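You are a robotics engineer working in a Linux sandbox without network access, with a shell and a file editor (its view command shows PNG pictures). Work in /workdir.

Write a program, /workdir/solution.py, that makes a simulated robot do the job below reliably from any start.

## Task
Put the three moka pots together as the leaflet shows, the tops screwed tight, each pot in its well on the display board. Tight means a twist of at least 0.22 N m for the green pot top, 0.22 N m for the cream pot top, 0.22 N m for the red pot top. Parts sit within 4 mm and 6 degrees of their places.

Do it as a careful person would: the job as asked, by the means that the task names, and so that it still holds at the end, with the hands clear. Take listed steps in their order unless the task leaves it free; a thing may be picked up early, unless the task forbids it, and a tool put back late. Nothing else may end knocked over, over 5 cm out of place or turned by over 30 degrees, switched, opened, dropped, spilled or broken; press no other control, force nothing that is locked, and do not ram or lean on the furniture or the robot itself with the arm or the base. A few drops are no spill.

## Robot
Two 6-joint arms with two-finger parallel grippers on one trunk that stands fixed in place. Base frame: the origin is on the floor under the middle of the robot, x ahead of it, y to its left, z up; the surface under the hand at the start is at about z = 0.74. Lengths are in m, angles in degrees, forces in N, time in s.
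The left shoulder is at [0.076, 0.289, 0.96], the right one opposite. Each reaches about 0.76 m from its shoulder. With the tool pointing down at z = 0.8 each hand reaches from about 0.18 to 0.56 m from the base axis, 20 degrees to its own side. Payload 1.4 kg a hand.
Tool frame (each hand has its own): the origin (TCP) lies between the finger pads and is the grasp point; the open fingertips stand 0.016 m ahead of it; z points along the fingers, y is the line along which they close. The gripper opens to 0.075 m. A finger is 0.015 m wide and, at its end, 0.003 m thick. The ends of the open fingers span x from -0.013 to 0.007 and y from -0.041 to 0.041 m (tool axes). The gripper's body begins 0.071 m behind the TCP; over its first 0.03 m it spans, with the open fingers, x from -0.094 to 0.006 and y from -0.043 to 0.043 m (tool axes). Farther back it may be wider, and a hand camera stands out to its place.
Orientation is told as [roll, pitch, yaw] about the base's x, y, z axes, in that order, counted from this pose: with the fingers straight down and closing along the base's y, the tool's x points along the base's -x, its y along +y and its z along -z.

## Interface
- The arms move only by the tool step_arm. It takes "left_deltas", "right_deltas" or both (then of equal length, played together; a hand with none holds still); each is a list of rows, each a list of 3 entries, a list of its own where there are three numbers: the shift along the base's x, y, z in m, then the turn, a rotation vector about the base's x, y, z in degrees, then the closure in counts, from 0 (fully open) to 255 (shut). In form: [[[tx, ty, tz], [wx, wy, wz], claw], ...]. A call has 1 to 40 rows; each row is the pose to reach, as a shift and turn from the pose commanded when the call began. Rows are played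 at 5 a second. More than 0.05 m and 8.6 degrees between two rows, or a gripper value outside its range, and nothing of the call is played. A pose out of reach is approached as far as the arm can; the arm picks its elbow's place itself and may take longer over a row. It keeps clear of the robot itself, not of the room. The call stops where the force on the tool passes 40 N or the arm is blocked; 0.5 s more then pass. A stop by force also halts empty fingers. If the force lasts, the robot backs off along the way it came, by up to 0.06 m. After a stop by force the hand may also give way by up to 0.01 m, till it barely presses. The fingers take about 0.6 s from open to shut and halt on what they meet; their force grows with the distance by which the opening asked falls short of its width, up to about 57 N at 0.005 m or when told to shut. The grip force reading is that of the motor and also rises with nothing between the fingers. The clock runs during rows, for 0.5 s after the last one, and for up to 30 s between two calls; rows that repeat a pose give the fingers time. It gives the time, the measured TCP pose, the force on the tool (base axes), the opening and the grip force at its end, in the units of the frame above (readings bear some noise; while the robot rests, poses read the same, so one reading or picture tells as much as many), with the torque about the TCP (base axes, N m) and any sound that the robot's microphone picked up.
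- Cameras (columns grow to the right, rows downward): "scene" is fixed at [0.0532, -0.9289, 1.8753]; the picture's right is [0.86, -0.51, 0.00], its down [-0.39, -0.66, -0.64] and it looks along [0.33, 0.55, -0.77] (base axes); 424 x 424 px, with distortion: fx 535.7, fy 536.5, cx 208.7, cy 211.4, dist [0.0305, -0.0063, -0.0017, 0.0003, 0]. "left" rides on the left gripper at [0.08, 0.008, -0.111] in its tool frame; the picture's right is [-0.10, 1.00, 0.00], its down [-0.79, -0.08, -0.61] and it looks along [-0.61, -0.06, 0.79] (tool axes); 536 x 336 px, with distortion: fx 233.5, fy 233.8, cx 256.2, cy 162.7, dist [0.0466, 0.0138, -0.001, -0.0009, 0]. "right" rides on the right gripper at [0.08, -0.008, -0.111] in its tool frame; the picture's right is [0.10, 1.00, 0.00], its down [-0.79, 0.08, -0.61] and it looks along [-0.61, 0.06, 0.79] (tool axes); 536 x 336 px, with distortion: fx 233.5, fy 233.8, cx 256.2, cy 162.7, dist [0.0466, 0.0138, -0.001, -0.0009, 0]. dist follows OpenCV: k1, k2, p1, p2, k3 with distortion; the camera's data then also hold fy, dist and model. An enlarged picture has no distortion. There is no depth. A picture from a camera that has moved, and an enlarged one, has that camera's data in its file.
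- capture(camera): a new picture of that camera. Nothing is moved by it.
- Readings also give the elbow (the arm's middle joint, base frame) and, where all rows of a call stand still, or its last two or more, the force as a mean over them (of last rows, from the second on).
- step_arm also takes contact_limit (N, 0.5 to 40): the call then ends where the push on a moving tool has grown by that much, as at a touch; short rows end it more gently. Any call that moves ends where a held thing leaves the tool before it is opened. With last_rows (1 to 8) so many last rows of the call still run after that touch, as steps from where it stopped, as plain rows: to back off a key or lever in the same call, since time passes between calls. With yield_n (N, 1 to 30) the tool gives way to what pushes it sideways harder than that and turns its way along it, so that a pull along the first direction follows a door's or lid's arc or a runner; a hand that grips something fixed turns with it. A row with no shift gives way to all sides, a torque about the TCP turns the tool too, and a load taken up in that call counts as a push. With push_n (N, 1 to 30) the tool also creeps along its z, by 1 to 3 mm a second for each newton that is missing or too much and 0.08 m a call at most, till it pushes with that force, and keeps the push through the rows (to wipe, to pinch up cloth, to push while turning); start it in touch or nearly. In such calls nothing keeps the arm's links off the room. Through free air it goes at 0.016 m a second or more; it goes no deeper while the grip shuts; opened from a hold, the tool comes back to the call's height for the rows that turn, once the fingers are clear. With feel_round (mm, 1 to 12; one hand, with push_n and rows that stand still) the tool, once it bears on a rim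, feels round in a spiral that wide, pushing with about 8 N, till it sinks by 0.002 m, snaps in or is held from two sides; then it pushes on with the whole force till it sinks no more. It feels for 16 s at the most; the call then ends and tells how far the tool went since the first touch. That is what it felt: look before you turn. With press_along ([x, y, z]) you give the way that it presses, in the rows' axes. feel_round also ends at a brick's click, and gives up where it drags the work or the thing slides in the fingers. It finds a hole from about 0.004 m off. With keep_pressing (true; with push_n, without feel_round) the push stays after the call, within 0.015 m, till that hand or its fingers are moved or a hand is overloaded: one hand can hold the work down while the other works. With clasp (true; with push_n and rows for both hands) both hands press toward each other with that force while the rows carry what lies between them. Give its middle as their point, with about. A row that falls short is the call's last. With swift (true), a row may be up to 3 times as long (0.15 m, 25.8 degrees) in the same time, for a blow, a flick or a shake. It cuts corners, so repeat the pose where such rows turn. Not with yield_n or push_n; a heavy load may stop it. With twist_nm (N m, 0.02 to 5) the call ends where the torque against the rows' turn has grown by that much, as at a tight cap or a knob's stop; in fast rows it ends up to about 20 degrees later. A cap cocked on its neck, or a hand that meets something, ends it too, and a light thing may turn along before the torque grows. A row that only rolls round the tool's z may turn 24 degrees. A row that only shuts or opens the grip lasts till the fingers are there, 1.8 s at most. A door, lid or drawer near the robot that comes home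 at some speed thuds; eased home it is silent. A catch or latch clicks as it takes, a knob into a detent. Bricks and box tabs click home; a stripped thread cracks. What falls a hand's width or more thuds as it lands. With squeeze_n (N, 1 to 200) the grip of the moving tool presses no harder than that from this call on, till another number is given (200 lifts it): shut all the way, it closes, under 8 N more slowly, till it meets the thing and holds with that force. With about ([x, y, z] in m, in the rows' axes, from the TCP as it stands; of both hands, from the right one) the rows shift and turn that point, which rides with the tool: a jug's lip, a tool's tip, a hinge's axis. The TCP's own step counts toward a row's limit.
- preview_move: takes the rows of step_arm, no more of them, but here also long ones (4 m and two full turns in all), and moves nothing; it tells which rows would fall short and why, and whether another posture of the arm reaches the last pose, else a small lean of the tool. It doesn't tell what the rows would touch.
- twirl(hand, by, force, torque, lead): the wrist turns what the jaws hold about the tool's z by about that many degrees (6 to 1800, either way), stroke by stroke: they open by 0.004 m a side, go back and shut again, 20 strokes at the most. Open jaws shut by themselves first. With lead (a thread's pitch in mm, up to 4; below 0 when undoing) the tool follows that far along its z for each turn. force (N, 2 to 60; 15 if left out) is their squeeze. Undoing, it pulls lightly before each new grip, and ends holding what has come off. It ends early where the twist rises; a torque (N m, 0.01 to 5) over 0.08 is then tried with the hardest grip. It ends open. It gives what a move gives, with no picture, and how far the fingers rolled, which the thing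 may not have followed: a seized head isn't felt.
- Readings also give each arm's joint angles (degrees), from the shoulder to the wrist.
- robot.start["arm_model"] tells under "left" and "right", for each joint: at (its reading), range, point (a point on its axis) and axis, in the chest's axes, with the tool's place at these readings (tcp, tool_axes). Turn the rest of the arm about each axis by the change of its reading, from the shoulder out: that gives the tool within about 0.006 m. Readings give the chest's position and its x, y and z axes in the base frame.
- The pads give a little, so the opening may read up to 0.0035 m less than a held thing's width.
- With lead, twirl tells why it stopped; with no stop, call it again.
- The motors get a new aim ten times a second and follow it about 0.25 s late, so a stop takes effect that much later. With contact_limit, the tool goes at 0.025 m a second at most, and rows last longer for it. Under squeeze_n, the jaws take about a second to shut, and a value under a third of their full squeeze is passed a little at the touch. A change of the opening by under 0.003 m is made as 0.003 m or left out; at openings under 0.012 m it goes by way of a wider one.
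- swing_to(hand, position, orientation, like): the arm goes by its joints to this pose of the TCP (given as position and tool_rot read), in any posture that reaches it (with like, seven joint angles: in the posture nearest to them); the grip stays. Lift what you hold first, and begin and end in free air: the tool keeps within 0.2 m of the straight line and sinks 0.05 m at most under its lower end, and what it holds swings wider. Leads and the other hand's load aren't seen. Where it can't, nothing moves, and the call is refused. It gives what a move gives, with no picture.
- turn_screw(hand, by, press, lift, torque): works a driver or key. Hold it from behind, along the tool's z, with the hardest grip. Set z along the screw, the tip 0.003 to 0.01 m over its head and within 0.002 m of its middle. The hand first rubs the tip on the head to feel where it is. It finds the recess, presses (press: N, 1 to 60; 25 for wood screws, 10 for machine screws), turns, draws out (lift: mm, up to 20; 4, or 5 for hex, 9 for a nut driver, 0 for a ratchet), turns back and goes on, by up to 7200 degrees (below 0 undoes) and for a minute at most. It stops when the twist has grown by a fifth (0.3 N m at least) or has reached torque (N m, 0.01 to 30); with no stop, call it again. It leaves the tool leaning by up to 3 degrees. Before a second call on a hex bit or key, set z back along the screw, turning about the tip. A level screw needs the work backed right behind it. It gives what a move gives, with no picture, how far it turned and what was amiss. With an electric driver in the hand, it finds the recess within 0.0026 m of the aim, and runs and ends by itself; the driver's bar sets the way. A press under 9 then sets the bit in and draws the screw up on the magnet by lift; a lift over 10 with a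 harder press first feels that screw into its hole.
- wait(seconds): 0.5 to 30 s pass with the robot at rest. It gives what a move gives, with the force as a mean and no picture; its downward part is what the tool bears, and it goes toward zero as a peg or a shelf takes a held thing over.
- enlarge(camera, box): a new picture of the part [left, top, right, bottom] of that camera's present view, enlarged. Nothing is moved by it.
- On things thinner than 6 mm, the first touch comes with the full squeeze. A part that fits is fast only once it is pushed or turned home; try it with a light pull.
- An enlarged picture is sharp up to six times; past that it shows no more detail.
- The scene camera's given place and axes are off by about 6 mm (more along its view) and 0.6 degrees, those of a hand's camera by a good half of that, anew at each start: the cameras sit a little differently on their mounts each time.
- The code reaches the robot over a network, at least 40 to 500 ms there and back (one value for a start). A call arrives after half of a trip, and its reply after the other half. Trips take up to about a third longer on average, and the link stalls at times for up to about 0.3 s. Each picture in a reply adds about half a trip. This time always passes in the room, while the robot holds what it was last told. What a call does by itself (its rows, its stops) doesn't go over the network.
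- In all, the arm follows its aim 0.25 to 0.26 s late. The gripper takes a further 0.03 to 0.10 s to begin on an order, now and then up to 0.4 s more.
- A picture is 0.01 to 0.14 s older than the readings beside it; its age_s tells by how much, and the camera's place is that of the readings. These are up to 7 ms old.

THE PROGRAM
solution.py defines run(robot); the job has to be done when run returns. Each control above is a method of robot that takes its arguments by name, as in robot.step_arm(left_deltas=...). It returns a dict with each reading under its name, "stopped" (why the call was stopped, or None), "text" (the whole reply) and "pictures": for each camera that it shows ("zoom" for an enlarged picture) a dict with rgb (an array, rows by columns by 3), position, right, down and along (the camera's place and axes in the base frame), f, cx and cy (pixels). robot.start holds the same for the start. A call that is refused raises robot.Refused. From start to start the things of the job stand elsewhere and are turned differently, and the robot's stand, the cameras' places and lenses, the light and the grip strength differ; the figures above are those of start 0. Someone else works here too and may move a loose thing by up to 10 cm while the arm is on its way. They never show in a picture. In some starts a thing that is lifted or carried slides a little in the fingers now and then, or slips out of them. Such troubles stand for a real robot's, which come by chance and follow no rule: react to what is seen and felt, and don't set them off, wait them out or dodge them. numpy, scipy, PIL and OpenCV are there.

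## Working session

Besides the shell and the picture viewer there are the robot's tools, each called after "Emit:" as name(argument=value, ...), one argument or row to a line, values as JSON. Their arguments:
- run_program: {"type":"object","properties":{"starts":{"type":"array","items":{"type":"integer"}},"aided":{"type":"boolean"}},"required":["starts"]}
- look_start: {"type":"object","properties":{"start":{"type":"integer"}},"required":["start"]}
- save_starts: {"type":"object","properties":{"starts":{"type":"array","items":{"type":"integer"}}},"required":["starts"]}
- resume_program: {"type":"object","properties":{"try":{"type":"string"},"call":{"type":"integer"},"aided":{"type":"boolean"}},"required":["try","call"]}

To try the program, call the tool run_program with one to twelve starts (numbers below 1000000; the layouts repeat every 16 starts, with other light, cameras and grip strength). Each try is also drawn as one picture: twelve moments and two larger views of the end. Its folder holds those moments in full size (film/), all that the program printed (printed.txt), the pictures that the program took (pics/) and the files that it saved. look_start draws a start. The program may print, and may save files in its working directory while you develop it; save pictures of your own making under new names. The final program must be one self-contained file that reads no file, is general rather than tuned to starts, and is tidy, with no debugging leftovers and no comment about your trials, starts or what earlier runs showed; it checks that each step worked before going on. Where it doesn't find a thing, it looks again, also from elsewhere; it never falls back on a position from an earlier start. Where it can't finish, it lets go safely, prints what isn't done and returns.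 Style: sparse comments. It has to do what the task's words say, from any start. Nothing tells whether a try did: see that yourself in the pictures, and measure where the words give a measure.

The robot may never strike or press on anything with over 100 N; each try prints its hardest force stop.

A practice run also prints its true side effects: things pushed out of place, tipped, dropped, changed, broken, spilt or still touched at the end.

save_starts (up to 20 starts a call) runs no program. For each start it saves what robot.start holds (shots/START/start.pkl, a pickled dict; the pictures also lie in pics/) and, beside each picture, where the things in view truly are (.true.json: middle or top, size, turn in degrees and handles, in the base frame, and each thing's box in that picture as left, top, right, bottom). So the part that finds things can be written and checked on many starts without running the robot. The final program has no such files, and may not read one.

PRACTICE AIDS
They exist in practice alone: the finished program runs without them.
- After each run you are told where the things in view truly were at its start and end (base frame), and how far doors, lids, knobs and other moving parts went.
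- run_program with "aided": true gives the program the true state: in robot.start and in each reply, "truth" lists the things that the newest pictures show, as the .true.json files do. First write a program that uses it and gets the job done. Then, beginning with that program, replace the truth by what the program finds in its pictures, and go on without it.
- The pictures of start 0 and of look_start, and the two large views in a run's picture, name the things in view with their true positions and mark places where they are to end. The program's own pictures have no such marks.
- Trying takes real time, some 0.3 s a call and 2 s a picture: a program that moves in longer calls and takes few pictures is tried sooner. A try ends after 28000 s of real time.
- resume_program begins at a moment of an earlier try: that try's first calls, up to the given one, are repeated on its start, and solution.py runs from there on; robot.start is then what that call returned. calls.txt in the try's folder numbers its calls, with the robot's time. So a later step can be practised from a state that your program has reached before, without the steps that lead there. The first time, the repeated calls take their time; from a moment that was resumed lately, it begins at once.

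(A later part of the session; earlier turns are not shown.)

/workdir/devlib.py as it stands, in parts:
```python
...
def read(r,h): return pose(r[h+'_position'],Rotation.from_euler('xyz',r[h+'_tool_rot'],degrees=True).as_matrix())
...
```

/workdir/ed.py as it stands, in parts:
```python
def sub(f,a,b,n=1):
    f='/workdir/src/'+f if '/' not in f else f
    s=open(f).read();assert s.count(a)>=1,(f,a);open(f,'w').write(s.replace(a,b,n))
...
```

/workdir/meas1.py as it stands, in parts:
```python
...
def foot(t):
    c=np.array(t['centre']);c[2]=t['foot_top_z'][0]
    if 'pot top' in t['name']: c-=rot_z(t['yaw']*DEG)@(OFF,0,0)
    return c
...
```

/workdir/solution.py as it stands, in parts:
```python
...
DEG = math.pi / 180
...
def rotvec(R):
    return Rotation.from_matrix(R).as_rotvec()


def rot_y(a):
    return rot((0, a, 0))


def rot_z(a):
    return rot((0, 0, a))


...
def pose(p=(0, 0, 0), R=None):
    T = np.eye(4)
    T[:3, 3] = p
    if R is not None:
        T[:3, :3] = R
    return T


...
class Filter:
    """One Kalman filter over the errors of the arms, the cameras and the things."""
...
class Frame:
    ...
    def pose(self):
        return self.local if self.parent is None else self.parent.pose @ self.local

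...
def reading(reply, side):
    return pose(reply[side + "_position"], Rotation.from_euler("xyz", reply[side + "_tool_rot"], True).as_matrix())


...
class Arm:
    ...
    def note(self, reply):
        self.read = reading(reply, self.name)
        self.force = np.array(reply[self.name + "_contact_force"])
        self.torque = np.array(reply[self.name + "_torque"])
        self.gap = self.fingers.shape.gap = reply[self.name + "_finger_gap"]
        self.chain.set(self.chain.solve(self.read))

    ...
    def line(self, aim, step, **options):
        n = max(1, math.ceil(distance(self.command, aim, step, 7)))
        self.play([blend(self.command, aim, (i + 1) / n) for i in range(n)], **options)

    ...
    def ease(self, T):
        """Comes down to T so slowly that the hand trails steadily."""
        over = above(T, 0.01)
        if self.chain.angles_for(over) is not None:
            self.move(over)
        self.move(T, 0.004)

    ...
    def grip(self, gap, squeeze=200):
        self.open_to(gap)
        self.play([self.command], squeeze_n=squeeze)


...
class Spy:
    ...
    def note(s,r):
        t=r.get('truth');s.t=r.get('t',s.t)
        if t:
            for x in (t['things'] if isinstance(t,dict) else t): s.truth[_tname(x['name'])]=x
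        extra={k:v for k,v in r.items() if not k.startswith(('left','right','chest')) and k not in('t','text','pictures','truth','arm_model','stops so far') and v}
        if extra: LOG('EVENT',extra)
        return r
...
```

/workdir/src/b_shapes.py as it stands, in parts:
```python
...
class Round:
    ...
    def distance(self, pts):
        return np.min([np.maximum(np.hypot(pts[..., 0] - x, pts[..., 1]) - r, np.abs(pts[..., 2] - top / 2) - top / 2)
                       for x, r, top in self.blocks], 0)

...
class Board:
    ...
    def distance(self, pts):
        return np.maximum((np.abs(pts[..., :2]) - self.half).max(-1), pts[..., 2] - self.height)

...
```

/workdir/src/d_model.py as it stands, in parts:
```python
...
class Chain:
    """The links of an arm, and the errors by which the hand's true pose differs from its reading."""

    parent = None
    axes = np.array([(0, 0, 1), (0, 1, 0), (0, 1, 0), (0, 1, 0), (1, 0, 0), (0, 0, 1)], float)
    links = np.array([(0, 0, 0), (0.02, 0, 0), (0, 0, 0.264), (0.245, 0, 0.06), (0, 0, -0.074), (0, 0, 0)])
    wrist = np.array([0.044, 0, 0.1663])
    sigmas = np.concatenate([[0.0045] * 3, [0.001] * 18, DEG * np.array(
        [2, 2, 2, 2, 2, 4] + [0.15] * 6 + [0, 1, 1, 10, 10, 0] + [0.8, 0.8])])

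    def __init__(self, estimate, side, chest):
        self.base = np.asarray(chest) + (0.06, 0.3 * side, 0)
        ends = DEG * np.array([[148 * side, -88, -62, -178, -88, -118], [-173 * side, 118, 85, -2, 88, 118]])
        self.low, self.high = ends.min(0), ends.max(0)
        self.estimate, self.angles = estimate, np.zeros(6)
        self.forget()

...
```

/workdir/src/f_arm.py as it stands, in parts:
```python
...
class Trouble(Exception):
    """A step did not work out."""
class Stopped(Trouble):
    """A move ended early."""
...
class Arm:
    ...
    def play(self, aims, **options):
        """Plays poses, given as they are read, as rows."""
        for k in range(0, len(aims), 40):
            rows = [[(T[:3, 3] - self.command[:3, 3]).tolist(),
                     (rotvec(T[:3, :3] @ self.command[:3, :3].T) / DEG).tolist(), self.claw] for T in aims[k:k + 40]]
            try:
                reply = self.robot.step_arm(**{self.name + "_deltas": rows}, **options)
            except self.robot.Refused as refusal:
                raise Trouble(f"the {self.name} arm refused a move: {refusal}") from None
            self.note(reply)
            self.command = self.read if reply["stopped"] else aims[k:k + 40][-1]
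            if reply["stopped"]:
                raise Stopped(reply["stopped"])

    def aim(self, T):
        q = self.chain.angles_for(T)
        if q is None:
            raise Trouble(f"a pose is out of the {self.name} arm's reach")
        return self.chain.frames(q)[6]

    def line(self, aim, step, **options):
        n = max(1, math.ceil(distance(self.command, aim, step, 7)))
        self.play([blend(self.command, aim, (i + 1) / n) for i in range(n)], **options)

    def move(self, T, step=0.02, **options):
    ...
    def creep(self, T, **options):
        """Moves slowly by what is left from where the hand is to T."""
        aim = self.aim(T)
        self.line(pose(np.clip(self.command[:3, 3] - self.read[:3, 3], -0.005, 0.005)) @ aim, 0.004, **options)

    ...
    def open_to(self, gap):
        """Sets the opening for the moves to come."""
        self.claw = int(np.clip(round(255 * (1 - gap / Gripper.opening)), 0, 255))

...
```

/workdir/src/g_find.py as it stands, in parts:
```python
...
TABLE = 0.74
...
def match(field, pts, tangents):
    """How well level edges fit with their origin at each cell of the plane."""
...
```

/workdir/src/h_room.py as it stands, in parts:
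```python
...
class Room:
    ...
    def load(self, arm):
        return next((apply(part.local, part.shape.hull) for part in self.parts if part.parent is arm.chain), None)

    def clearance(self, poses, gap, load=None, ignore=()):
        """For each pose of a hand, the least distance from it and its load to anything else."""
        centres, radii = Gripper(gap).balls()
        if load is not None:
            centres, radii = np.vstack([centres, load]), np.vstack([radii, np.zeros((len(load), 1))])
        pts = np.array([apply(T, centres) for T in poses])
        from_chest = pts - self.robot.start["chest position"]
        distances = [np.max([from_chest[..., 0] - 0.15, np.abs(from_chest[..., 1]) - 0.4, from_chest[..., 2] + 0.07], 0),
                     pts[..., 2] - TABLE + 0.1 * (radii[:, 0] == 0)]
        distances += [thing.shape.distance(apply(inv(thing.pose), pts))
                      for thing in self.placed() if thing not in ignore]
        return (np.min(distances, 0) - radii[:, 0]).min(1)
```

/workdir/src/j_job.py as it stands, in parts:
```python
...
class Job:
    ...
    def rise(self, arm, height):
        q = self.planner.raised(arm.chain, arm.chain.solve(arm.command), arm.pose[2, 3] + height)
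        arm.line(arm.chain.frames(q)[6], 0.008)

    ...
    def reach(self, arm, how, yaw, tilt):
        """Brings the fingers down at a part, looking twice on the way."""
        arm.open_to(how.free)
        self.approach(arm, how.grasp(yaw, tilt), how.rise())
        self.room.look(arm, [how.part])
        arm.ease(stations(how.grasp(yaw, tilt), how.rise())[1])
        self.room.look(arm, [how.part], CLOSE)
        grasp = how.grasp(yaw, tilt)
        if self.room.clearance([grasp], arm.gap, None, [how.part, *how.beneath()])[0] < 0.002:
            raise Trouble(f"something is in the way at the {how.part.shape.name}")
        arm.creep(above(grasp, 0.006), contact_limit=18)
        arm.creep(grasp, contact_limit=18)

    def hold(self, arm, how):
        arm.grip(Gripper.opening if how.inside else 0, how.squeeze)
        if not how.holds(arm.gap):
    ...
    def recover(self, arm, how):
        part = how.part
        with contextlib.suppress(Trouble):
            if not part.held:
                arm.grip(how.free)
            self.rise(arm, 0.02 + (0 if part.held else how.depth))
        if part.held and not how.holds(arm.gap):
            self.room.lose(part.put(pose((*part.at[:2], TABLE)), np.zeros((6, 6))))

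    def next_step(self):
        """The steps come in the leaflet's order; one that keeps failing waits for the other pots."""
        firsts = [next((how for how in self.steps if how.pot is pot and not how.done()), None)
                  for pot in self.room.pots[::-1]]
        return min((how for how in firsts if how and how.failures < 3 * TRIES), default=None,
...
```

```bash
cd /workdir && awk -F'[# ]' '$2>=184 && $2<=356' runs/026_start74/log.txt | grep -v "credible\|scores" | cut -c1-175
```

```text
#184 p68 t358 retrieve True small boiler [371.3 -73.4 755.5] tilt 32.5 yaw 1 | err [-20.7  -2.4  22.5] tilt 31 yaw 152
#184 p68 t358 PICK small boiler right tilt 30 yaw 6 cost 43
#186 p69 t390   see 0.59 1.00 small boiler [371.4 -73.4 755.4] tilt 32.5 yaw 1 | err [-20.6  -2.4  22.4] tilt 31 yaw 152 
#189 p70 t394   see 0.81 1.00 small boiler [371.7 -73.5 755.3] tilt 32.1 yaw 0 | err [-20.3  -2.5  22.3] tilt 31 yaw 152 
#190 p70 t398   creep miss [-0.1  0.1  2.2] r lag [ 0.5 -1.6  2. ] 0.1 F [-0.7 -1.8  1.8] Tz 0.05 gap 67.7
#191 p70 t399   creep miss [-0.   0.8 -0.2] r lag [ 0.5 -0.8  1.8] 0.1 F [-1.3 -0.3  1.8] Tz 0.03 gap 67.7
#192 p70 t401   hold -1.1 r lag [ 1.3 -0.5 -0.2] 0.0 F [-3.  -1.3  1.1] Tz 0.04 gap 45.9
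#193 p70 t403  put None yaw 36
#196 p71 t407   see 0.69 0.77 small boiler [ 231.7 -205.4  856.5] tilt 2.8 yaw 27 | err [-7.3 -2.4  0.5] tilt 3 yaw -178 slid [ 0.3  0.9  0.1 -0.2 -0.8]
#198 p72 t409   see 0.71 0.76 small boiler [ 300.2 -277.9  831.5] tilt 3.8 yaw 27 | err [-7.8 -1.9  1.5] tilt 4 yaw -178 slid [ 0.2  1.   0.3 -0.3 -0.9]
#201 p73 t413   see 0.83 0.82 small boiler [ 321.8 -262.7  787.4] tilt 3.5 yaw 28 | err [-8.2 -1.7  2.4] tilt 4 yaw -178 slid [ 0.1  0.9  0.7 -0.2 -1.1]
#202 p73 t416   creep miss [  7.5   6.4  10.2] r lag [ 12.3  11.3  15. ] -2.7 F [ 0.5  1.7  0.9] Tz -0.04 gap 45.9
#203 p73 t417   creep miss [  8.2   5.9  10.3] r lag [ 13.1  10.8  15.1] -2.7 F [-0.3  0.4  1.4] Tz -0.02 gap 45.9
#204 p73 t423   STIR r lag [ 12.6   9.6  13.7] -2.6 F [-4.3  0.3 -0.3] Tz -0.02 gap 45.9
#207 p74 t426   see 0.83 0.83 small boiler [ 321.  -262.4  785.9] tilt 2.8 yaw 27 | err [-7.  -1.4  1.9] tilt 3 yaw -178 slid [ 0.   0.9  0.8 -0.4 -2. ]
#208 p74 t428   creep miss [ 8.6  7.   9.6] r lag [ 13.4  11.8  14.4] -2.8 F [-4.1  1.  -1.5] Tz 0.00 gap 45.9
#209 p74 t430   creep miss [  8.2   6.7  10.7] r lag [ 13.   11.5  15.5] -2.8 F [-0.5  0.   1.3] Tz 0.05 gap 45.9
#210 p74 t436   STIR r lag [ 13.    9.5  14.7] -2.8 F [-1.2  0.2  0.6] Tz -0.02 gap 45.9
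#213 p75 t439   see 0.80 0.82 small boiler [ 320.4 -262.9  785.5] tilt 3.6 yaw 27 | err [-7.6 -2.9  2.5] tilt 4 yaw -178 slid [ 0.   0.9  0.9 -0.5 -2.2]
#214 p75 t441   creep miss [ 7.9  5.9  9.5] r lag [ 12.8  10.7  14.4] -2.8 F [ 2.9  0.8 -0.3] Tz -0.05 gap 45.9
#215 p75 t443   creep miss [ 7.5  5.5  9.5] r lag [ 12.3  10.3  14.4] -2.7 F [-0.6  1.   1.6] Tz -0.06 gap 45.9
#216 p75 t449   STIR r lag [ 14.    9.3  14.1] -2.8 F [-2.3 -0.4 -0.9] Tz -0.03 gap 45.9
#219 p76 t452   see 0.88 0.94 small boiler [ 315.4 -271.3  756.5] tilt 8.2 yaw 30 | err [-2.6 -0.3  6.5] tilt 8 yaw -178 
#219 p76 t452  NOT SEATED small boiler [-1.4  1.7  3.6] 8.2 base display board [ 309.4 -138.8  740.3] tilt 0.0 yaw 93 | err [-6.6 -1.8  0.3] tilt 0 yaw 93
#222 p77 t458   see 0.76 0.42 small boiler [ 315.2 -271.4  756.6] tilt 8.2 yaw 30 | err [-2.8 -0.4  6.6] tilt 8 yaw -178 
#222 p77 t458  NOT SEATED small boiler [-1.5  2.   3.7] 8.3 base display board [ 309.4 -138.8  740.3] tilt 0.0 yaw 93 | err [-6.6 -1.8  0.3] tilt 0 yaw 93
#222 p77 t458 PICK small boiler right tilt 0 yaw -4 cost 3
#224 p78 t462   see 0.70 1.00 small boiler [ 315.3 -271.   756.2] tilt 8.2 yaw 30 | err [-2.7 -0.   6.2] tilt 8 yaw -178 
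#227 p79 t466   see 0.92 1.00 small boiler [ 315.3 -271.1  756.2] tilt 8.2 yaw 30 | err [-2.7 -0.1  6.2] tilt 8 yaw -178 
#228 p79 t469   creep miss [  9.4   6.1  10.2] r lag [ 14.3  11.1  15.4] -2.9 F [ 2.5 -0.3  0.3] Tz 0.00 gap 66.7
#229 p79 t471   creep miss [  9.5   5.7  10.2] r lag [ 14.4  10.7  15.4] -2.9 F [-3.6  0.   0.6] Tz 0.02 gap 66.7
#230 p79 t473   hold -1.5 r lag [ 14.    8.5  14.2] -2.8 F [ 0.8 -0.4  0.4] Tz 0.04 gap 45.5
#231 p79 t475  put None yaw 6
#234 p80 t478   see 0.41 0.92 small boiler [ 344.8 -355.4  865.8] tilt 2.0 yaw 39 | err [-4.2 -0.4  3.8] tilt 7 yaw -167 slid [ 1.3  3.5  1.5  0.5 -4.2]
#237 p81 t481   see 0.43 0.89 small boiler [ 330.8 -262.   838. ] tilt 2.3 yaw 39 | err [-5.2 -2.   8. ] tilt 10 yaw -167 slid [ 1.3  3.3  4.1  0.4 -4.1]
#240 p82 t485   see 0.36 0.92 small boiler [ 324.6 -263.5  785. ] tilt 2.3 yaw 39 | err [-4.4 -1.5  8. ] tilt 10 yaw -167 slid [ 1.8  3.3  4.   0.3 -4.1]
#241 p82 t488   creep miss [ 10.9   5.7   9.8] r lag [ 15.8  10.6  15.1] -3.2 F [ 2.5  0.7 -0.2] Tz -0.01 gap 45.5
#242 p82 t489   creep miss [  8.6   5.4  10.8] r lag [ 13.5  10.3  16.1] -3.2 F [-0.1  0.2  2.6] Tz 0.02 gap 45.5
#243 p82 t495   STIR r lag [ 13.2   8.1  15.5] -2.8 F [-3.  -0.8  0.3] Tz 0.00 gap 45.5
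#246 p83 t498   see 0.34 0.91 small boiler [ 327.8 -264.7  786.2] tilt 1.9 yaw 39 | err [-9.2 -1.7 11.2] tilt 16 yaw -167 slid [ 1.7  3.4  4.9  0.3 -8.4]
#247 p83 t500   creep miss [ 11.    5.8   9.1] r lag [ 16.   10.7  14.3] -3.1 F [-3.7 -0.1  0.4] Tz -0.01 gap 45.5
#248 p83 t502   creep miss [ 10.    5.6  11.1] r lag [ 15.   10.5  16.4] -3.0 F [ 1.7  0.6  2. ] Tz -0.04 gap 45.5
#249 p83 t508   STIR r lag [ 15.2   7.7  15.4] -2.6 F [-2.8 -0.8  1. ] Tz 0.04 gap 45.5
#252 p84 t511   see 0.37 0.90 small boiler [ 329.6 -264.7  785.6] tilt 1.9 yaw 39 | err [-12.4  -2.7  13.6] tilt 26 yaw -166 slid [  1.6   3.4   5.3   0.7 -12.8]
#253 p84 t513   creep miss [ 12.2   6.    8.5] r lag [ 17.1  10.9  13.8] -3.1 F [-5.6  0.6 -0.2] Tz -0.05 gap 45.5
#254 p84 t514   creep miss [  9.3   5.1  11.1] r lag [ 14.3  10.   16.5] -3.1 F [-2.  -0.2  3.2] Tz -0.09 gap 45.5
#255 p84 t520   STIR r lag [ 14.1   8.4  15.8] -2.8 F [-5.5 -0.6  1.8] Tz -0.01 gap 45.5
#258 p85 t523   see 0.29 1.00 small boiler [ 306.8 -274.2  755.5] tilt 1.0 yaw 40 | err [-43.2  -6.2  -3.5] tilt 0 yaw -169 
#261 p86 t530 TROUBLE in look the small boiler is not where it was
#261 p86 t530 RECOVER
#263 p86 t537 FIND [ 306.8 -274.2  755.4]
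#280 p94 t558 retrieve True small boiler [ 345.5 -270.2  758.7] tilt 0.1 yaw -0 | err [-4.5 -2.2 -0.3] tilt 0 yaw -169
#280 p94 t558 PICK small boiler right tilt 0 yaw 6 cost 1
#283 p95 t582   see 0.67 1.00 small boiler [ 345.5 -270.1  758.7] tilt 0.1 yaw -0 | err [-4.5 -2.1 -0.3] tilt 0 yaw -169 
#286 p96 t586   see 0.91 0.98 small boiler [ 345.5 -270.1  758.7] tilt 0.1 yaw -0 | err [-4.5 -2.1 -0.3] tilt 0 yaw -169 
#287 p96 t588   creep miss [ 29.    0.3 -10.5] r lag [ 34.   -0.4 -15.4] -2.5 F [ 1.  -1.2  1.7] Tz -0.02 gap 66.7
#288 p96 t589   creep miss [ 29.1   0.1 -11. ] r lag [ 34.1  -0.6 -15.8] -2.5 F [-3.3 -1.2  1.6] Tz -0.01 gap 66.7
#289 p96 t593 TROUBLE in hold the fingers missed the small boiler
#289 p96 t593 RECOVER
#291 p96 t596 FIND [ 345.5 -270.1  758.7]
#308 p104 t617 retrieve True small boiler [ 340.4 -271.   758.7] tilt 0.1 yaw -0 | err [-4.6 -1.  -0.3] tilt 0 yaw -170
#308 p104 t617  NOT SEATED small boiler [  1.3 -28.3   6.4] 0.1 base display board [ 310.4 -138.7  740.3] tilt 0.1 yaw 93 | err [-5.6 -1.7  0.3] tilt 0 yaw 93
#308 p104 t617 PICK small boiler right tilt 0 yaw 6 cost 1
#311 p105 t642   see 0.68 1.00 small boiler [ 340.4 -271.1  758.7] tilt 0.1 yaw -0 | err [-4.6 -1.1 -0.3] tilt 0 yaw -170 
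#314 p106 t646   see 0.88 1.00 small boiler [ 340.5 -271.2  758.7] tilt 0.1 yaw -0 | err [-4.5 -1.2 -0.3] tilt 0 yaw -170 
#315 p106 t648   creep miss [28.7  1.  -9.8] r lag [ 33.7   0.9 -14.5] -2.6 F [-0.6  0.5  3.1] Tz -0.04 gap 67.0
#316 p106 t649   creep miss [28.1  0.5 -9.4] r lag [ 33.1   1.2 -14.1] -2.6 F [ 0.2  0.1  2.9] Tz -0.04 gap 67.0
#317 p106 t653 TROUBLE in hold the fingers missed the small boiler
#317 p106 t653 RECOVER
#319 p106 t656 PICK large funnel right tilt 20 yaw 39 cost 24
#322 p107 t662   see 0.86 1.00 large funnel [513.8 -49.  746.1] tilt 0.1 | err [-6.2 -1.   0.1] tilt 0 yaw -83 
#325 p108 t666   see 0.95 0.99 large funnel [513.5 -48.7 746.2] tilt 5.3 | err [-7.5 -2.7  3.2] tilt 5 yaw -83 
#326 p108 t670   creep miss [33.1 -1.7 -4.7] r lag [38.   0.1 -9.3] -1.9 F [ 3.2  1.5  1.9] Tz 0.02 gap 74.9
#327 p108 t671   creep miss [33.4  0.2 -1.2] r lag [38.4  0.2 -5.9] -2.0 F [ 4.5  0.9  6.8] Tz -0.01 gap 74.9
#328 p108 t677 TROUBLE in hold the fingers missed the large funnel
#328 p108 t677 RECOVER
#330 p108 t680 FIND [513.5 -48.7 746.2]
#347 p116 t702 retrieve True large funnel [510.5 -47.4 744.8] tilt 2.5 | err [-5.5 -0.4  2.8] tilt 6 yaw -91
#347 p116 t702 PICK large funnel right tilt 15 yaw 39 cost 21
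#350 p117 t723   see 0.84 1.00 large funnel [510.9 -47.4 744.9] tilt 2.8 | err [-5.1 -0.4  2.9] tilt 6 yaw -91 
#353 p118 t727   see 0.63 0.97 large funnel [512.7 -50.9 747.9] tilt 7.4 | err [-5.3 -5.9  5.9] tilt 7 yaw -90 
#354 p118 t731   creep miss [32.1 -0.4 -3.8] r lag [36.6 -3.  -8.3] -1.7 F [-1.4 -4.2  4.6] Tz 0.09 gap 74.9
#355 p118 t732   creep miss [ 32.8   0.5   0.5] r lag [37.3 -3.1 -4. ] -1.7 F [-1.7 -2.8  9.3] Tz 0.07 gap 74.9
#356 p118 t738 TROUBLE in hold the fingers missed the large funnel
#356 p118 t738 RECOVER
```

```bash
cd /workdir && cat > t17.py <<'E'
import pickle,sys,glob,re,collections
import numpy as np
seen=collections.Counter()
for d in sorted(glob.glob('runs/02[1-6]*/rec.pkl')):
    st,rec=pickle.load(open(d,'rb'))
    for i,(k,kw,r) in enumerate(rec):
        if k!='step_arm': continue
        ls=[l for l in r['text'].split('\n') if not re.match(r'(t|left_|right_|chest|truth|stops so far)',l) and l.strip()]
        for l in ls:
            key=re.sub(r'[-\d.]+','N',l)[:110];seen[key]+=1
            if seen[key]<=3 or 'start74' in d and 'short' in l: print(d[5:16],i+1,l[:330])
print(*seen.most_common(20),sep='\n')
E
python t17.py 2>&1 | cut -c1-380 | tail -50
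```

```text
021_start33 1 left joints allow a turn about the tool's z of: [130.0, -130.0]
021_start33 2 right joints allow a turn about the tool's z of: [130.0, -130.0]
021_start33 15 left joints allow a turn about the tool's z of: [130.0, -130.0]
021_start33 17 left joints allow a turn about the tool's z of: [120.0, -120.0]
021_start33 26 right joints allow a turn about the tool's z of: [130.0, -130.0]
021_start33 28 right joints allow a turn about the tool's z of: [120.0, -120.0]
022_start43 138 stopped in row 3 (right hand): the held thing left the tool; the commanded pose is now the measured one
023_start53 70 stopped in row 4 (left hand): the held thing left the tool; the commanded pose is now the measured one
025_start66 52 stopped in row 7 (left hand): the held thing left the tool; the commanded pose is now the measured one
025_start67 187 stopped in row 11 (left hand): the held thing left the tool; the commanded pose is now the measured one
026_start74 195 right hand out of reach, approached as far as the arm can: row 8 (row 8: the arm would meet the robot's body; short by 0.024 m and 4.0 degrees)
026_start74 260 right hand out of reach, approached as far as the arm can: row 3 (row 3: joint 4 at its end (1 is at the shoulder); short by 0.019 m and 1.0 degrees)
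026_start74 263 right hand out of reach, approached as far as the arm can: row 4 (row 4: joint 4 at its end (1 is at the shoulder); short by 0.008 m and 0.0 degrees)
026_start74 326 right hand out of reach, approached as far as the arm can: row 2 (row 2: the arm can't take that pose from this posture; short by 0.005 m and 4.0 degrees)
026_start74 358 right hand out of reach, approached as far as the arm can: row 3 (row 3: the arm can't take that pose from this posture; short by 0.007 m and 0.0 degrees)
026_start75 427 heard: thud
026_start75 674 stopped in row 1 (left hand): the force on the tool passed its limit at 43 N (the readings are from after the stop); the commanded pose is now the measured one
("right joints allow a turn about the tool's z of: [N, N]", 8770)
("left joints allow a turn about the tool's z of: [N, N]", 7161)
('stopped in row N (left hand): the held thing left the tool; the commanded pose is now the measured one', 4)
('right hand out of reach, approached as far as the arm can: row N (row N: joint N at its end (N is at the shoul', 2)
("right hand out of reach, approached as far as the arm can: row N (row N: the arm can't take that pose from thi", 2)
('stopped in row N (right hand): the held thing left the tool; the commanded pose is now the measured one', 1)
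("right hand out of reach, approached as far as the arm can: row N (row N: the arm would meet the robot's body; ", 1)
('heard: thud', 1)
('stopped in row N (left hand): the force on the tool passed its limit at N N (the readings are from after the s', 1)
```

```bash
cd /workdir; grep -l swing_to *.py runs/*/solution.py | head; python - <<'E'
import pickle,numpy as np
np.set_printoptions(precision=1,suppress=True,linewidth=200)
st,rec=pickle.load(open('runs/026_start74/rec.pkl','rb'))
k,kw,r=rec[194]
print([x for x in r if x!='truth']);print(r['text'][:1500])
for i in (193,194,196,258,259,261,262,325):
    k,kw,r=rec[i]
    if k=='step_arm': print(i+1,np.array(r['right_position'])*1e3,r['right_tool_rot'],r['right_joint angles'],r['right_elbow'])
print([ (j['range']) for j in st['arm_model']['right']['joints']] if 'joints' in st['arm_model']['right'] else st['arm_model']['right'])
E
```

```text
['stopped', 'text', 't', 'left_position', 'left_tool_rot', 'left_contact_force', 'left_torque', 'left_finger_gap', 'left_gripper_force', 'left_joint angles', 'left_elbow', 'right_position', 'right_tool_rot', 'right_contact_force', 'right_torque', 'right_finger_gap', 'right_gripper_force', 'right_joint angles', 'right_elbow', 'right hand out of reach, approached as far as the arm can', "right joints allow a turn about the tool's z of", 'chest position', 'chest axes', 'pictures']
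t: 406.6
left_position: [0.1621, 0.4217, 0.9918]
left_tool_rot: [0.0, -0.4, 49.9]
left_contact_force: [1.0, 1.9, 1.0]
left_torque: [0.01, -0.01, -0.01]
left_finger_gap: 0.0749
left_gripper_force: 0.0
left_joint angles: [-50.0, -15.4, 0.0, 115.1, 79.9, 90.0, -0.1]
left_elbow: [0.028, 0.261, 1.214]
right_position: [0.2395, -0.2038, 0.9131]
right_tool_rot: [2.0, -26.6, 34.1]
right_contact_force: [3.7, 3.2, 3.1]
right_torque: [-0.31, 0.41, -0.03]
right_finger_gap: 0.0459
right_gripper_force: 23.0
right_joint angles: [24.9, -29.9, 0.0, 143.0, 40.9, 83.9, -8.3]
right_elbow: [-0.0409, -0.3469, 1.189]
right hand out of reach, approached as far as the arm can: row 8 (row 8: the arm would meet the robot's body; short by 0.024 m and 4.0 degrees)
right joints allow a turn about the tool's z of: [0.0, -120.0]
chest position: [0.0001, 0.0, 0.9599]
chest axes: [[1.0, 0.0, 0.0], [0.0, 1.0, 0.0], [0.0, 0.0, 1.0]]
194 [404.9 -72.3 862.8] [2.9, 3.0, 7.3] [29.6, 46.4, 0.0, 66.9, 68.4, 86.2, 22.3] [0.2441, -0.1961, 1.142]
195 [ 239.5 -203.8  913.1] [2.0, -26.6, 34.1] [24.9, -29.9, 0.0, 143.0, 40.9, 83.9, -8.3] [-0.0409, -0.3469, 1.189]
197 [ 310.5 -275.3  888.1] [2.5, -26.1, 34.1] [-0.1, -11.8, 0.0, 137.1, 34.0, 73.6, -31.7] [0.0261, -0.3, 1.218]
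259 [ 334.2 -265.6  910.8] [0.1, 19.8, 4.1] [6.3, 30.8, 0.0, 87.9, 81.1, 89.1, 2.1] [0.2139, -0.283, 1.1871]
260 [ 345.7 -205.3  920.8] [-0.1, 21.5, 2.1] [14.3, 36.7, 0.0, 76.8, 87.5, 85.6, 11.4] [0.2321, -0.256, 1.1721]
262 [ 345.7 -205.3  920.8] [0.0, 21.5, 2.1] [14.3, 36.7, 0.0, 76.8, 87.5, 85.6, 11.3] [0.2321, -0.256, 1.1721]
263 [ 329.2 -209.7  932.6] [-0.2, 21.6, 1.9] [14.2, 32.3, 0.0, 81.3, 87.6, 85.6, 11.5] [0.2159, -0.2601, 1.183]
326 [555.3 -47.6 819.2] [2.2, -18.1, 38.4] [26.2, 76.0, 0.0, 19.2, 67.5, 84.1, -11.7] [0.3078, -0.1782, 1.024]
{'at': [29.14, 12.41, 0.0, 90.45, 76.99, 89.64, 28.99], 'range': [[-148.0, 173.0], [-88.0, 118.0], [0.0, 0.0], [2.0, 175.0], [-88.0, 88.0], [2.0, 178.0], [-118.0, 118.0]], 'point': [[0.06, -0.3, -0.0409], [0.0775, -0.2902, 0.0], [0.0775, -0.2902, 0.0], [0.127, -0.2626, 0.2578], [0.3473, -0.1398, 0.2618], [0.382, -0.1205, 0.1879], [0.3475, -0.1395, 0.1525]], 'axis': [[0.0, 0.0, 1.0], [-0.487, 0.8734, 0.0], [0.0, 0.0, 0.0], [-0.487, 0.8734, 0.0], [-0.487, 0.8734, 0.0], [-0.8734, -0.487, -0.0027], [-0.0007, 0.0068, -1.0]], 'slides': [False, False, False, False, False, False, False], 'tcp': [0.3034, -0.1387, 0.0215], 'tool_axes': [[-1.0, -0.0026, 0.0007], [-0.0026, 1.0, 0.0068], [-0.0007, 0.0068, -1.0]]}
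```

```bash
cd /workdir && cat > exp6.py <<'E'

def run(robot):
    np.set_printoptions(precision=1,suppress=True,linewidth=200)
    arm=Arm(robot,Filter(),'right')
    def show(s): print(s,'lag',(arm.read[:3,3]-arm.command[:3,3])*1e3,rotvec(arm.read[:3,:3]@arm.command[:3,:3].T)/DEG,'gap',arm.gap)
    def tour():
        for p in ((0.35,-0.3,0.95),(0.3,-0.2,0.98),(0.4,-0.35,0.93)):
            arm.ease(pose(p));show('  at')
    tour()
    arm.grip(0.03,20)
    arm.ease(pose((0.3,-0.25,0.93),rot_z(34*DEG)@rot_y(-27*DEG)));show('before')
    arm.line(pose((0.215,-0.215,0.9),rot_z(34*DEG)@rot_y(-27*DEG)),0.02);show('short')
    r=robot.preview_move(right_deltas=[[[0.01,0,0],[0,0,0],arm.claw]]);print(r['text'][:600])
    r=robot.wait(seconds=0.5)
    try:
        q=robot.swing_to(hand='right',position=r['right_position'],orientation=r['right_tool_rot'],like=r['right_joint angles']);print(r['t'],q['t'],q['stopped'],q['text'][-400:])
        arm.command=reading(r,'right');arm.note(q);show('swung')
    except robot.Refused as e: print('refused',e);arm.command=arm.read
    tour()
    arm.line(pose((0.66,-0.35,0.93)),0.02);show('short')
    r=robot.wait(seconds=0.5)
    try:
        q=robot.swing_to(hand='right',position=r['right_position'],orientation=r['right_tool_rot'],like=r['right_joint angles']);print(r['t'],q['t'],q['stopped'],q['text'][-400:])
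        arm.command=reading(r,'right');arm.note(q);show('swung')
    except robot.Refused as e: print('refused',e);arm.command=arm.read
    tour()
    arm.line(pose((0.66,-0.35,0.93)),0.02);show('short');arm.command=arm.read
    tour()
E
cat src/[a-f]_*.py exp6.py > solution.py && python -c "import solution"
```

```text
(no output)
```

Emit:
run_program(
  starts=[74],
  aided=true,
)

```text
start 74: the program ran to its end; ended at 67 s after 35 calls; force stops 0; side effects: none; picture: runs/027_start74/film.png
truly, at the start (base frame, m): beech display board middle [0.316, -0.137, 0.749], turned 93.0 degrees; small boiler middle [0.475, 0.18, 0.766], turned 158.0 degrees; small coffee funnel middle [0.53, -0.127, 0.768], turned -83.0 degrees; small filter plate middle [0.436, 0.022, 0.762], turned -83.0 degrees; green pot lid middle [0.427, -0.495, 0.754], turned -40.0 degrees; medium boiler middle [0.67, 0.159, 0.77], turned 126.0 degrees; medium coffee funnel middle [0.509, 0.032, 0.772], turned -83.0 degrees; medium filter plate middle [0.446, -0.057, 0.762], turned -83.0 degrees; cream pot lid middle [0.325, 0.319, 0.754], turned -42.0 degrees; large boiler middle [0.282, 0.183, 0.774], turned 113.0 degrees; large coffee funnel middle [0.519, -0.048, 0.776], turned -83.0 degrees; large filter plate middle [0.456, -0.136, 0.762], turned -83.0 degrees; red pot lid middle [0.449, 0.329, 0.754], turned -178.0 degrees; green pot top middle [0.483, -0.307, 0.773], turned -171.0 degrees; cream pot top middle [0.307, -0.388, 0.777], turned -174.0 degrees; red pot top middle [0.575, -0.464, 0.781], turned -75.0 degrees
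truly, at the end (base frame, m): beech display board middle [0.316, -0.137, 0.749], turned 93.0 degrees; small boiler middle [0.475, 0.18, 0.766], turned 158.0 degrees; small coffee funnel middle [0.53, -0.127, 0.768], turned -83.0 degrees; small filter plate middle [0.436, 0.022, 0.762], turned -83.0 degrees; green pot lid middle [0.427, -0.495, 0.754], turned -40.0 degrees; medium boiler middle [0.67, 0.159, 0.77], turned 126.0 degrees; medium coffee funnel middle [0.509, 0.032, 0.772], turned -83.0 degrees; medium filter plate middle [0.446, -0.057, 0.762], turned -83.0 degrees; cream pot lid middle [0.325, 0.319, 0.754], turned -42.0 degrees; large boiler middle [0.282, 0.183, 0.774], turned 113.0 degrees; large coffee funnel middle [0.519, -0.048, 0.776], turned -83.0 degrees; large filter plate middle [0.456, -0.136, 0.762], turned -83.0 degrees; red pot lid middle [0.449, 0.329, 0.754], turned -178.0 degrees; green pot top middle [0.483, -0.307, 0.773], turned -171.0 degrees; cream pot top middle [0.307, -0.388, 0.777], turned -174.0 degrees; red pot top middle [0.575, -0.464, 0.781], turned -75.0 degrees
  at lag [-0.4 -0.7  0.8] [ 0.2  0.1 -0.2] gap 0.0749
  at lag [-1.1  0.2 -0.2] [0.2 0.3 0.1] gap 0.0749
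  at lag [-1.2  0.2  1.8] [ 0.1 -0.  -0.2] gap 0.0749
before lag [-0.7 -1.7  0.2] [-0.3  0.1 -0.3] gap 0.03
short lag [ 27.9 -11.    9.5] [ 0.1 -0.1  0.4] gap 0.03
every row is in reach
23.1 24.2 None ght_position: [0.2429, -0.2259, 0.9095]
right_tool_rot: [0.0, -27.1, 34.5]
right_contact_force: [0.9, 0.6, 1.3]
right_torque: [-0.01, 0.01, -0.04]
right_finger_gap: 0.03
right_gripper_force: 0.0
right_joint angles: [19.3, -32.0, 0.0, 144.8, 41.0, 83.2, -13.6]
right_elbow: [-0.0531, -0.3401, 1.184]
chest position: [0.0001, 0.0, 0.9599]
chest axes: [[1.0, 0.0, 0.0], [0.0, 1.0, 0.0], [0.0, 0.0, 1.0]]
swung lag [0. 0. 0.] [ 0.  -0.   0.1] gap 0.03
  at lag [-0.5  0.1  1.7] [0.2 0.  0.1] gap 0.03
  at lag [-0.9 -0.3  0.7] [0.2 0.1 0.3] gap 0.03
  at lag [-0.7  0.1  0.8] [ 0.1  0.1 -0. ] gap 0.03
short lag [-167.    -1.2   -1.6] [ 0.1 -0.2  0.1] gap 0.03
40.0 41.2 None 81]
right_position: [0.4922, -0.3515, 0.9271]
right_tool_rot: [0.1, 0.1, 0.1]
right_contact_force: [-4.4, 0.0, -2.2]
right_torque: [0.02, -0.01, -0.03]
right_finger_gap: 0.03
right_gripper_force: 0.0
right_joint angles: [-6.2, 53.4, 0.0, 38.9, 87.7, 89.9, -6.3]
right_elbow: [0.291, -0.3251, 1.117]
chest position: [0.0001, 0.0, 0.9599]
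chest axes: [[1.0, 0.0, 0.0], [0.0, 1.0, 0.0], [0.0, 0.0, 1.0]]
swung lag [-0.2 -0.4 -0.3] [-0.   0.1  0. ] gap 0.03
  at lag [-0.5 -0.5  0. ] [0.1 0.1 0.2] gap 0.03
  at lag [-0.9  0.4  0.5] [0.2 0.2 0.3] gap 0.03
  at lag [-0.9  0.2  1.2] [ 0.1  0.1 -0.1] gap 0.03
short lag [-167.4   -1.1    0.3] [ 0.  -0.2  0.3] gap 0.03
  at lag [-1.4  0.8 -1.6] [ 0.1 -0.1 -0.2] gap 0.03
  at lag [-2.4  0.9 -1.1] [ 0.1  0.1 -0.1] gap 0.03
  at lag [-2.2  1.2 -0.8] [-0.  -0.2 -0.4] gap 0.03
```

```bash
cd /workdir && cat > tmp/e.py <<'E'
from ed import *
sub('f_arm.py','''            if reply["stopped"]:
                raise Stopped(reply["stopped"])
''','''            if reply["stopped"]:
                raise Stopped(reply["stopped"])
            if "out of reach" in reply["text"]:
                self.anchor(reply)

    def anchor(self, reply):
        """After a row that fell short, makes the pose that was reached the commanded one."""
        self.command = self.read
        with contextlib.suppress(self.robot.Refused):
            self.note(self.robot.swing_to(hand=self.name, position=reply[self.name + "_position"],
                                          orientation=reply[self.name + "_tool_rot"],
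                                          like=reply[self.name + "_joint angles"]))
''')
sub('h_room.py','''        from_chest = pts - self.robot.start["chest position"]
        distances = [np.max([from_chest[..., 0] - 0.15, np.abs(from_chest[..., 1]) - 0.4, from_chest[..., 2] + 0.07], 0),
                     pts[..., 2] - TABLE + 0.1 * (radii[:, 0] == 0)]
''','''        x, y, z = np.moveaxis(pts - self.robot.start["chest position"], 2, 0)
        shelf = np.max([x - 0.15, np.abs(y) - 0.4, z + 0.07], 0)
        shoulders = np.maximum(np.hypot(x - Chain.foot[0], np.abs(y) - Chain.foot[1]) - 0.05, z - 0.07)
        distances = [shelf, shoulders, pts[..., 2] - TABLE + 0.1 * (radii[:, 0] == 0)]
''')
sub('d_model.py','''    wrist = np.array([0.044, 0, 0.1663])
''','''    foot, wrist = np.array([0.06, 0.3, 0]), np.array([0.044, 0, 0.1663])
''')
sub('d_model.py','np.asarray(chest) + (0.06, 0.3 * side, 0)','chest + self.foot * (1, side, 1)')
sub('j_job.py','''        arm.creep(grasp, contact_limit=18)
''','''        arm.creep(grasp, contact_limit=18)
        if distance(arm.pose, grasp, 0.007, 6) > 1:
            raise Trouble(f"the hand did not get to the {how.part.shape.name}")
''')
sub('j_job.py','''np.zeros((6, 6))))

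    def next_step''','''np.zeros((6, 6))))
            arm.open_to(how.free)
            with contextlib.suppress(Trouble):
                self.rise(arm, 0.02)

    def next_step''')
E
PYTHONPATH=. python tmp/e.py; cat ed.py; cat src/c_view.py; sed -n 1,100p src/d_model.py; sed -n 135,177p src/b_shapes.py; cat src/b_shapes2.py | head -0; awk 'length>120{print FILENAME": "FNR": "length}' src/*.py
```

```text
def sub(f,a,b,n=1):
    f='/workdir/src/'+f if '/' not in f else f
    s=open(f).read();assert s.count(a)>=1,(f,a);open(f,'w').write(s.replace(a,b,n))
def cut(f,a,b,new):
    f='/workdir/src/'+f if '/' not in f else f
    s=open(f).read();i=s.index(a);j=s.index(b,i) if b else len(s);open(f,'w').write(s[:i]+new+s[j:])


# ---------------------------------------------------------------- pictures

def sample(image, uv):
    flat = np.asarray(uv, np.float32).reshape(-1, 2)
    rows = -(-len(flat) // 1024)
    grid = np.resize(flat, (max(rows, 1), 1024, 2))
    out = cv2.remap(image, grid, None, cv2.INTER_LINEAR, borderMode=cv2.BORDER_REPLICATE)
    return out.reshape(-1, *image.shape[2:])[:len(flat)].reshape(*np.shape(uv)[:-1], *image.shape[2:])


def edge_field(image):
    """Edge strength, saturated, as a vector at twice the edge normal's angle."""
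    a = b = 0
    for channel in range(3):
        tone = np.log(image[..., channel] + 40)
        gx, gy = cv2.Scharr(tone, -1, 1, 0, scale=1 / 32), cv2.Scharr(tone, -1, 0, 1, scale=1 / 32)
        a, b = a + gx * gx - gy * gy, b + 2 * gx * gy
    power = cv2.magnitude(a, b)
    level = 0.5 * power + cv2.GaussianBlur(power, (0, 0), 2) + 0.03 ** 2
    return cv2.merge([a / level, b / level])


class View:
    """A picture with its lens; all points are given in the camera's own frame."""

    def __init__(self, picture):
        self.rgb = np.asarray(picture["rgb"], np.uint8)
        self.size = np.array(self.rgb.shape[1::-1])
        self.focal = np.array([picture["f"], picture.get("fy", picture["f"])])
        self.centre = np.array([picture["cx"], picture["cy"]]) - 0.5
        self.dist = np.asarray(picture.get("dist", np.zeros(5)), float)
        axes = np.array([picture["right"], picture["down"], picture["along"]]).T
        self.given = pose(picture["position"], Rotation.from_matrix(axes).as_matrix())
        self.smooth = cv2.GaussianBlur(self.rgb.astype(np.float32), (0, 0), 0.7)
        self.clear = np.ones(self.rgb.shape[:2], np.float32)
        self.clear[:3] = self.clear[-3:] = self.clear[:, :3] = self.clear[:, -3:] = 0
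        self.fields = {}

    def project(self, pts):
        pts = np.asarray(pts)
        xy = np.clip(pts[..., :2] / np.maximum(pts[..., 2:], 1e-3), -3, 3)
        if self.dist.any():
            k1, k2, p1, p2, k3 = self.dist
            x, y = xy[..., 0], xy[..., 1]
            rr = np.minimum(x * x + y * y, 2.2)
            gain = 1 + rr * (k1 + rr * (k2 + rr * k3))
            xy = np.stack([x * gain + 2 * p1 * x * y + p2 * (rr + 2 * x * x),
                           y * gain + 2 * p2 * x * y + p1 * (rr + 2 * y * y)], -1)
        return xy * self.focal + self.centre

    def cover(self, solids):
        mask = np.zeros(self.clear.shape, np.uint8)
        for corners in solids:
            cv2.fillConvexPoly(mask, cv2.convexHull(np.round(self.project(corners)).astype(np.int32)), 1)
        self.clear = self.clear * (1 - cv2.dilate(mask, np.ones((5, 5), np.uint8)))

    def trace(self, pts, tangents):
        """Pixels and unit normals of edge points."""
        uv = self.project(pts)
        t = self.project(pts + 1e-4 * tangents) - uv
        t /= np.linalg.norm(t, axis=-1, keepdims=True) + 1e-12
        return uv, t[..., ::-1] * (1, -1)

    def field(self, blur=0.0):
        if blur not in self.fields:
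            self.fields[blur] = cv2.GaussianBlur(self.field(), (0, 0), blur) if blur else edge_field(self.smooth)
        return self.fields[blur]

    def support(self, uv, normals, blur=0.0):
        f = sample(self.field(blur), uv)
        nx, ny = normals[..., 0], normals[..., 1]
        return f[..., 0] * (nx * nx - ny * ny) + f[..., 1] * 2 * nx * ny

    def edges(self, uv, normals, reach):
        """Offset of the nearest clear edge along each normal, and its weight."""
        steps = np.arange(-math.ceil(reach) - 1.5, math.ceil(reach) + 1.6, 0.5)
        line = uv[:, None] + steps[:, None] * normals[:, None]
        along = (normals[:, ::-1] * (1, -1))[:, None]
        colour = sum(sample(self.smooth, line + k * along) for k in (-1, 0, 1)) / 3
        slope = np.linalg.norm(colour[:, 3:] - colour[:, :-3], axis=2) / 1.5
        where = (steps[3:] + steps[:-3])[1:-1] / 2
        before, here, after = slope[:, :-2], slope[:, 1:-1], slope[:, 2:]
        peak = (here >= before) & (here > after)
        best = (peak * np.sqrt(here) * np.exp(-0.5 * (where / (0.7 * reach)) ** 2)).argmax(1)
        i = np.arange(len(uv))
        a, b, c = before[i, best], here[i, best], after[i, best]
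        offset = where[best] + 0.25 * np.clip((c - a) / (2 * b - a - c + 1e-6), -1, 1)
        return offset, peak[i, best] * b * b / (b * b + 50)


def balanced(normals, weights):
    """Weights that sum to one and give each direction of edge about the same say."""
    bins = (np.arctan2(normals[:, 1], normals[:, 0]) % math.pi * 1.9).astype(int)
    weights = weights / (np.bincount(bins, weights)[bins] + 0.1 * weights.sum())
    return weights / weights.sum()


def shifted(T, x, pivot):
    """T moved by x: a shift, and a turn about the pivot, both in the frame that T lies in."""
    R = rot(x[3:])
    return pose(pivot + x[:3] - R @ pivot, R) @ T


def visible_outline(view, shape, T, blockers=(), spacing=0.002):
    pts, tangents, weights = shape.outline(inv(T)[:3, 3], spacing)
    pts, tangents = apply(T, pts), tangents @ T[:3, :3].T
    seen = (sample(view.clear, view.project(pts)) > 0.99) & (pts[:, 2] > 0.02)
    for other, place in blockers:
        back = inv(place)
        seen &= ~other.hides(apply(back, pts), back[:3, 3])
    share = weights[seen].sum() / max(weights.sum(), 1e-9)
    return pts[seen], tangents[seen], weights[seen], share


def edge_slopes(view, pts, tangents, pivot):
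    """Pixels and normals of edge points, and how they move along these with a motion about the pivot."""
    uv, normals = view.trace(pts, tangents)
    slope = np.stack([((view.project(pts + 1e-5 * e) - uv) * normals).sum(1) for e in np.eye(3)], 1) / 1e-5
    return uv, normals, np.hstack([slope, np.cross(pts - pivot, slope)])


def edge_equations(view, pts, tangents, weights, pivot, reach):
    """Normal equations for the small motion about the pivot that lays the points on edges."""
    uv, normals, J = edge_slopes(view, pts, tangents, pivot)
    offset, strength = view.edges(uv, normals, reach)
    w = weights * strength / (1 + (offset / (0.35 * reach)) ** 2) ** 2
    return J.T @ (J * w[:, None]), J.T @ (w * offset)


# ---------------------------------------------------------------- estimation

def spread(*sigmas):
    """Covariance of a pose from three sigmas in mm and three in degrees."""
    return np.diag((np.array(sigmas, float) * ([0.001] * 3 + [DEG] * 3)) ** 2)


def motion(A, B, point):
    """The small motion about a point that takes pose A to pose B."""
    M = B @ inv(A)
    return np.concatenate([apply(M, point) - point, rotvec(M[:3, :3])])


def twice(R):
    return np.kron(np.eye(2), R)


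def lever(arm):
    """Carries a small motion over to a pivot that lies farther by this arm."""
    M = np.eye(6)
    M[:3, 3:] = np.cross(np.eye(3), arm).T
    return M


class Filter:
    """One Kalman filter over the errors of the arms, the cameras and the things."""

    def __init__(self):
        self.cov = np.zeros((0, 0))
        self.slots = {}

    def reset(self, owner, cov):
        if owner not in self.slots:
            self.slots[owner] = slice(len(self.cov), len(self.cov) + len(cov))
            self.cov = np.pad(self.cov, (0, len(cov)))
        s = self.slots[owner]
        self.cov[s] = self.cov[:, s] = 0
        self.cov[s, s] = cov

    def loosen(self, owner, cov):
        self.cov[self.slots[owner], self.slots[owner]] += cov

    def state(self):
        return self.cov.copy(), {owner: dict(vars(owner)) for owner in self.slots}

    def restore(self, cov, owners):
        self.cov = cov.copy()
        for owner, values in owners.items():
            vars(owner).update(values)

    def slope(self, frame, against, point):
        """How the motion of one frame against another depends on all errors."""
        J = np.zeros((6, len(self.cov)))
        for sign, f in ((1, frame), (-1, against)):
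            while f is not None:
                J[:, self.slots[f]] += sign * f.slope(point)
                f = f.parent
        return J

    def update(self, J, information, pull):
        gain = self.cov @ J.T @ np.linalg.inv(np.eye(len(J)) + information @ J @ self.cov @ J.T)
        self.cov -= gain @ information @ J @ self.cov
        self.cov = (self.cov + self.cov.T) / 2
        change = gain @ pull
        for owner, s in self.slots.items():
            owner.correct(change[s])


class Frame:
    """An uncertain pose, in the room or riding on another frame."""

    def __init__(self, estimate, shape=None):
        self.estimate, self.shape = estimate, shape
        self.local, self.parent = None, None
        self.mark = np.zeros(3) if shape is None else shape.mark

    def put(self, local, cov, parent=None):
        self.local, self.parent = local, parent
        self.estimate.reset(self, cov)
        return self

    @property
    def pose(self):
        return self.local if self.parent is None else self.parent.pose @ self.local

    @property
    def at(self):
        return self.pose[:3, 3]

    @property
    def held(self):
        return isinstance(self.parent, Chain)

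    def slope(self, point):
        M = lever(point - apply(self.pose, self.mark))
        return M if self.parent is None else M @ twice(self.parent.pose[:3, :3])

    def correct(self, x):
    mark, foot = np.array([0, 0, height]), CUBE * (*half, 0)

    def distance(self, pts):
        return np.maximum((np.abs(pts[..., :2]) - self.half).max(-1), pts[..., 2] - self.height)

    def hides(self, pts, eye):
        d = eye - pts
        through = pts + d * ((self.height - pts[:, 2]) / d[:, 2])[:, None]
        open_air = (np.linalg.norm(through[:, None, :2] - self.wells[:, :2], axis=2) < self.well_radii).any(1)
        return (pts[:, 2] < self.height - 0.0003) & (np.abs(through[:, :2]) < self.half).all(1) & ~open_air

    def outline(self, eye, spacing=0.002):
        pieces = []
        for centre, r in zip(self.wells, self.well_radii):
            pts, tangents = circle(r, self.height, int(4 * r / spacing))
            pieces.append((pts + centre, tangents, 1))
        corners = [(*(self.half * s), self.height) for s in ((1, 1), (-1, 1), (-1, -1), (1, -1))]
        return joined(pieces + polygon(corners, 2 * spacing))


class Leaflet:
    """The slanted card; its origin is the middle of its lower edge."""

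    kind, name, patches = "leaflet", "leaflet", ()
    half, lean, depth, height, radius = 0.21, 0.15, 0.193, 0.265, 0.25
    mark, foot = np.array([lean, 0, height]) / 2, (CUBE + (1, 0, 0)) * (lean / 2, half, 0)
    facing = unit((-height, 0, lean))

    def distance(self, pts):
        return np.max([pts @ self.facing, np.abs(pts[..., 1]) - self.half, pts[..., 2] - self.height], 0)

    def corners(self, margin=0.0):
        ends = [self.mark + s * (norm(self.mark) + margin) * unit(self.mark) for s in (-1, -1, 1, 1)]
        return [end + (0, s * (self.half + margin), 0) for end, s in zip(ends, (-1, 1, 1, -1))]

    def hides(self, pts, eye):
        s = (pts @ self.facing) / ((pts - eye) @ self.facing)
        through = pts + s[:, None] * (eye - pts)
        return (s > 0) & (s < 1) & (np.abs(through[:, 1]) < self.half) & (through[:, 2] < self.height)

    def outline(self, eye, spacing=0.002):
        pts, tangents, weights = joined(polygon(self.corners(), 3 * spacing))
        return pts, tangents, 0.3 * weights
src/b_shapes.py: 78: 123
src/e_camera.py: 73: 123
src/g_find.py: 84: 124
src/g_find.py: 98: 124
src/i_plan.py: 122: 121
src/i_plan.py: 134: 122
src/i_plan.py: 138: 123
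src/i_plan.py: 186: 129
src/i_plan.py: 187: 126
src/i_plan.py: 213: 121
```

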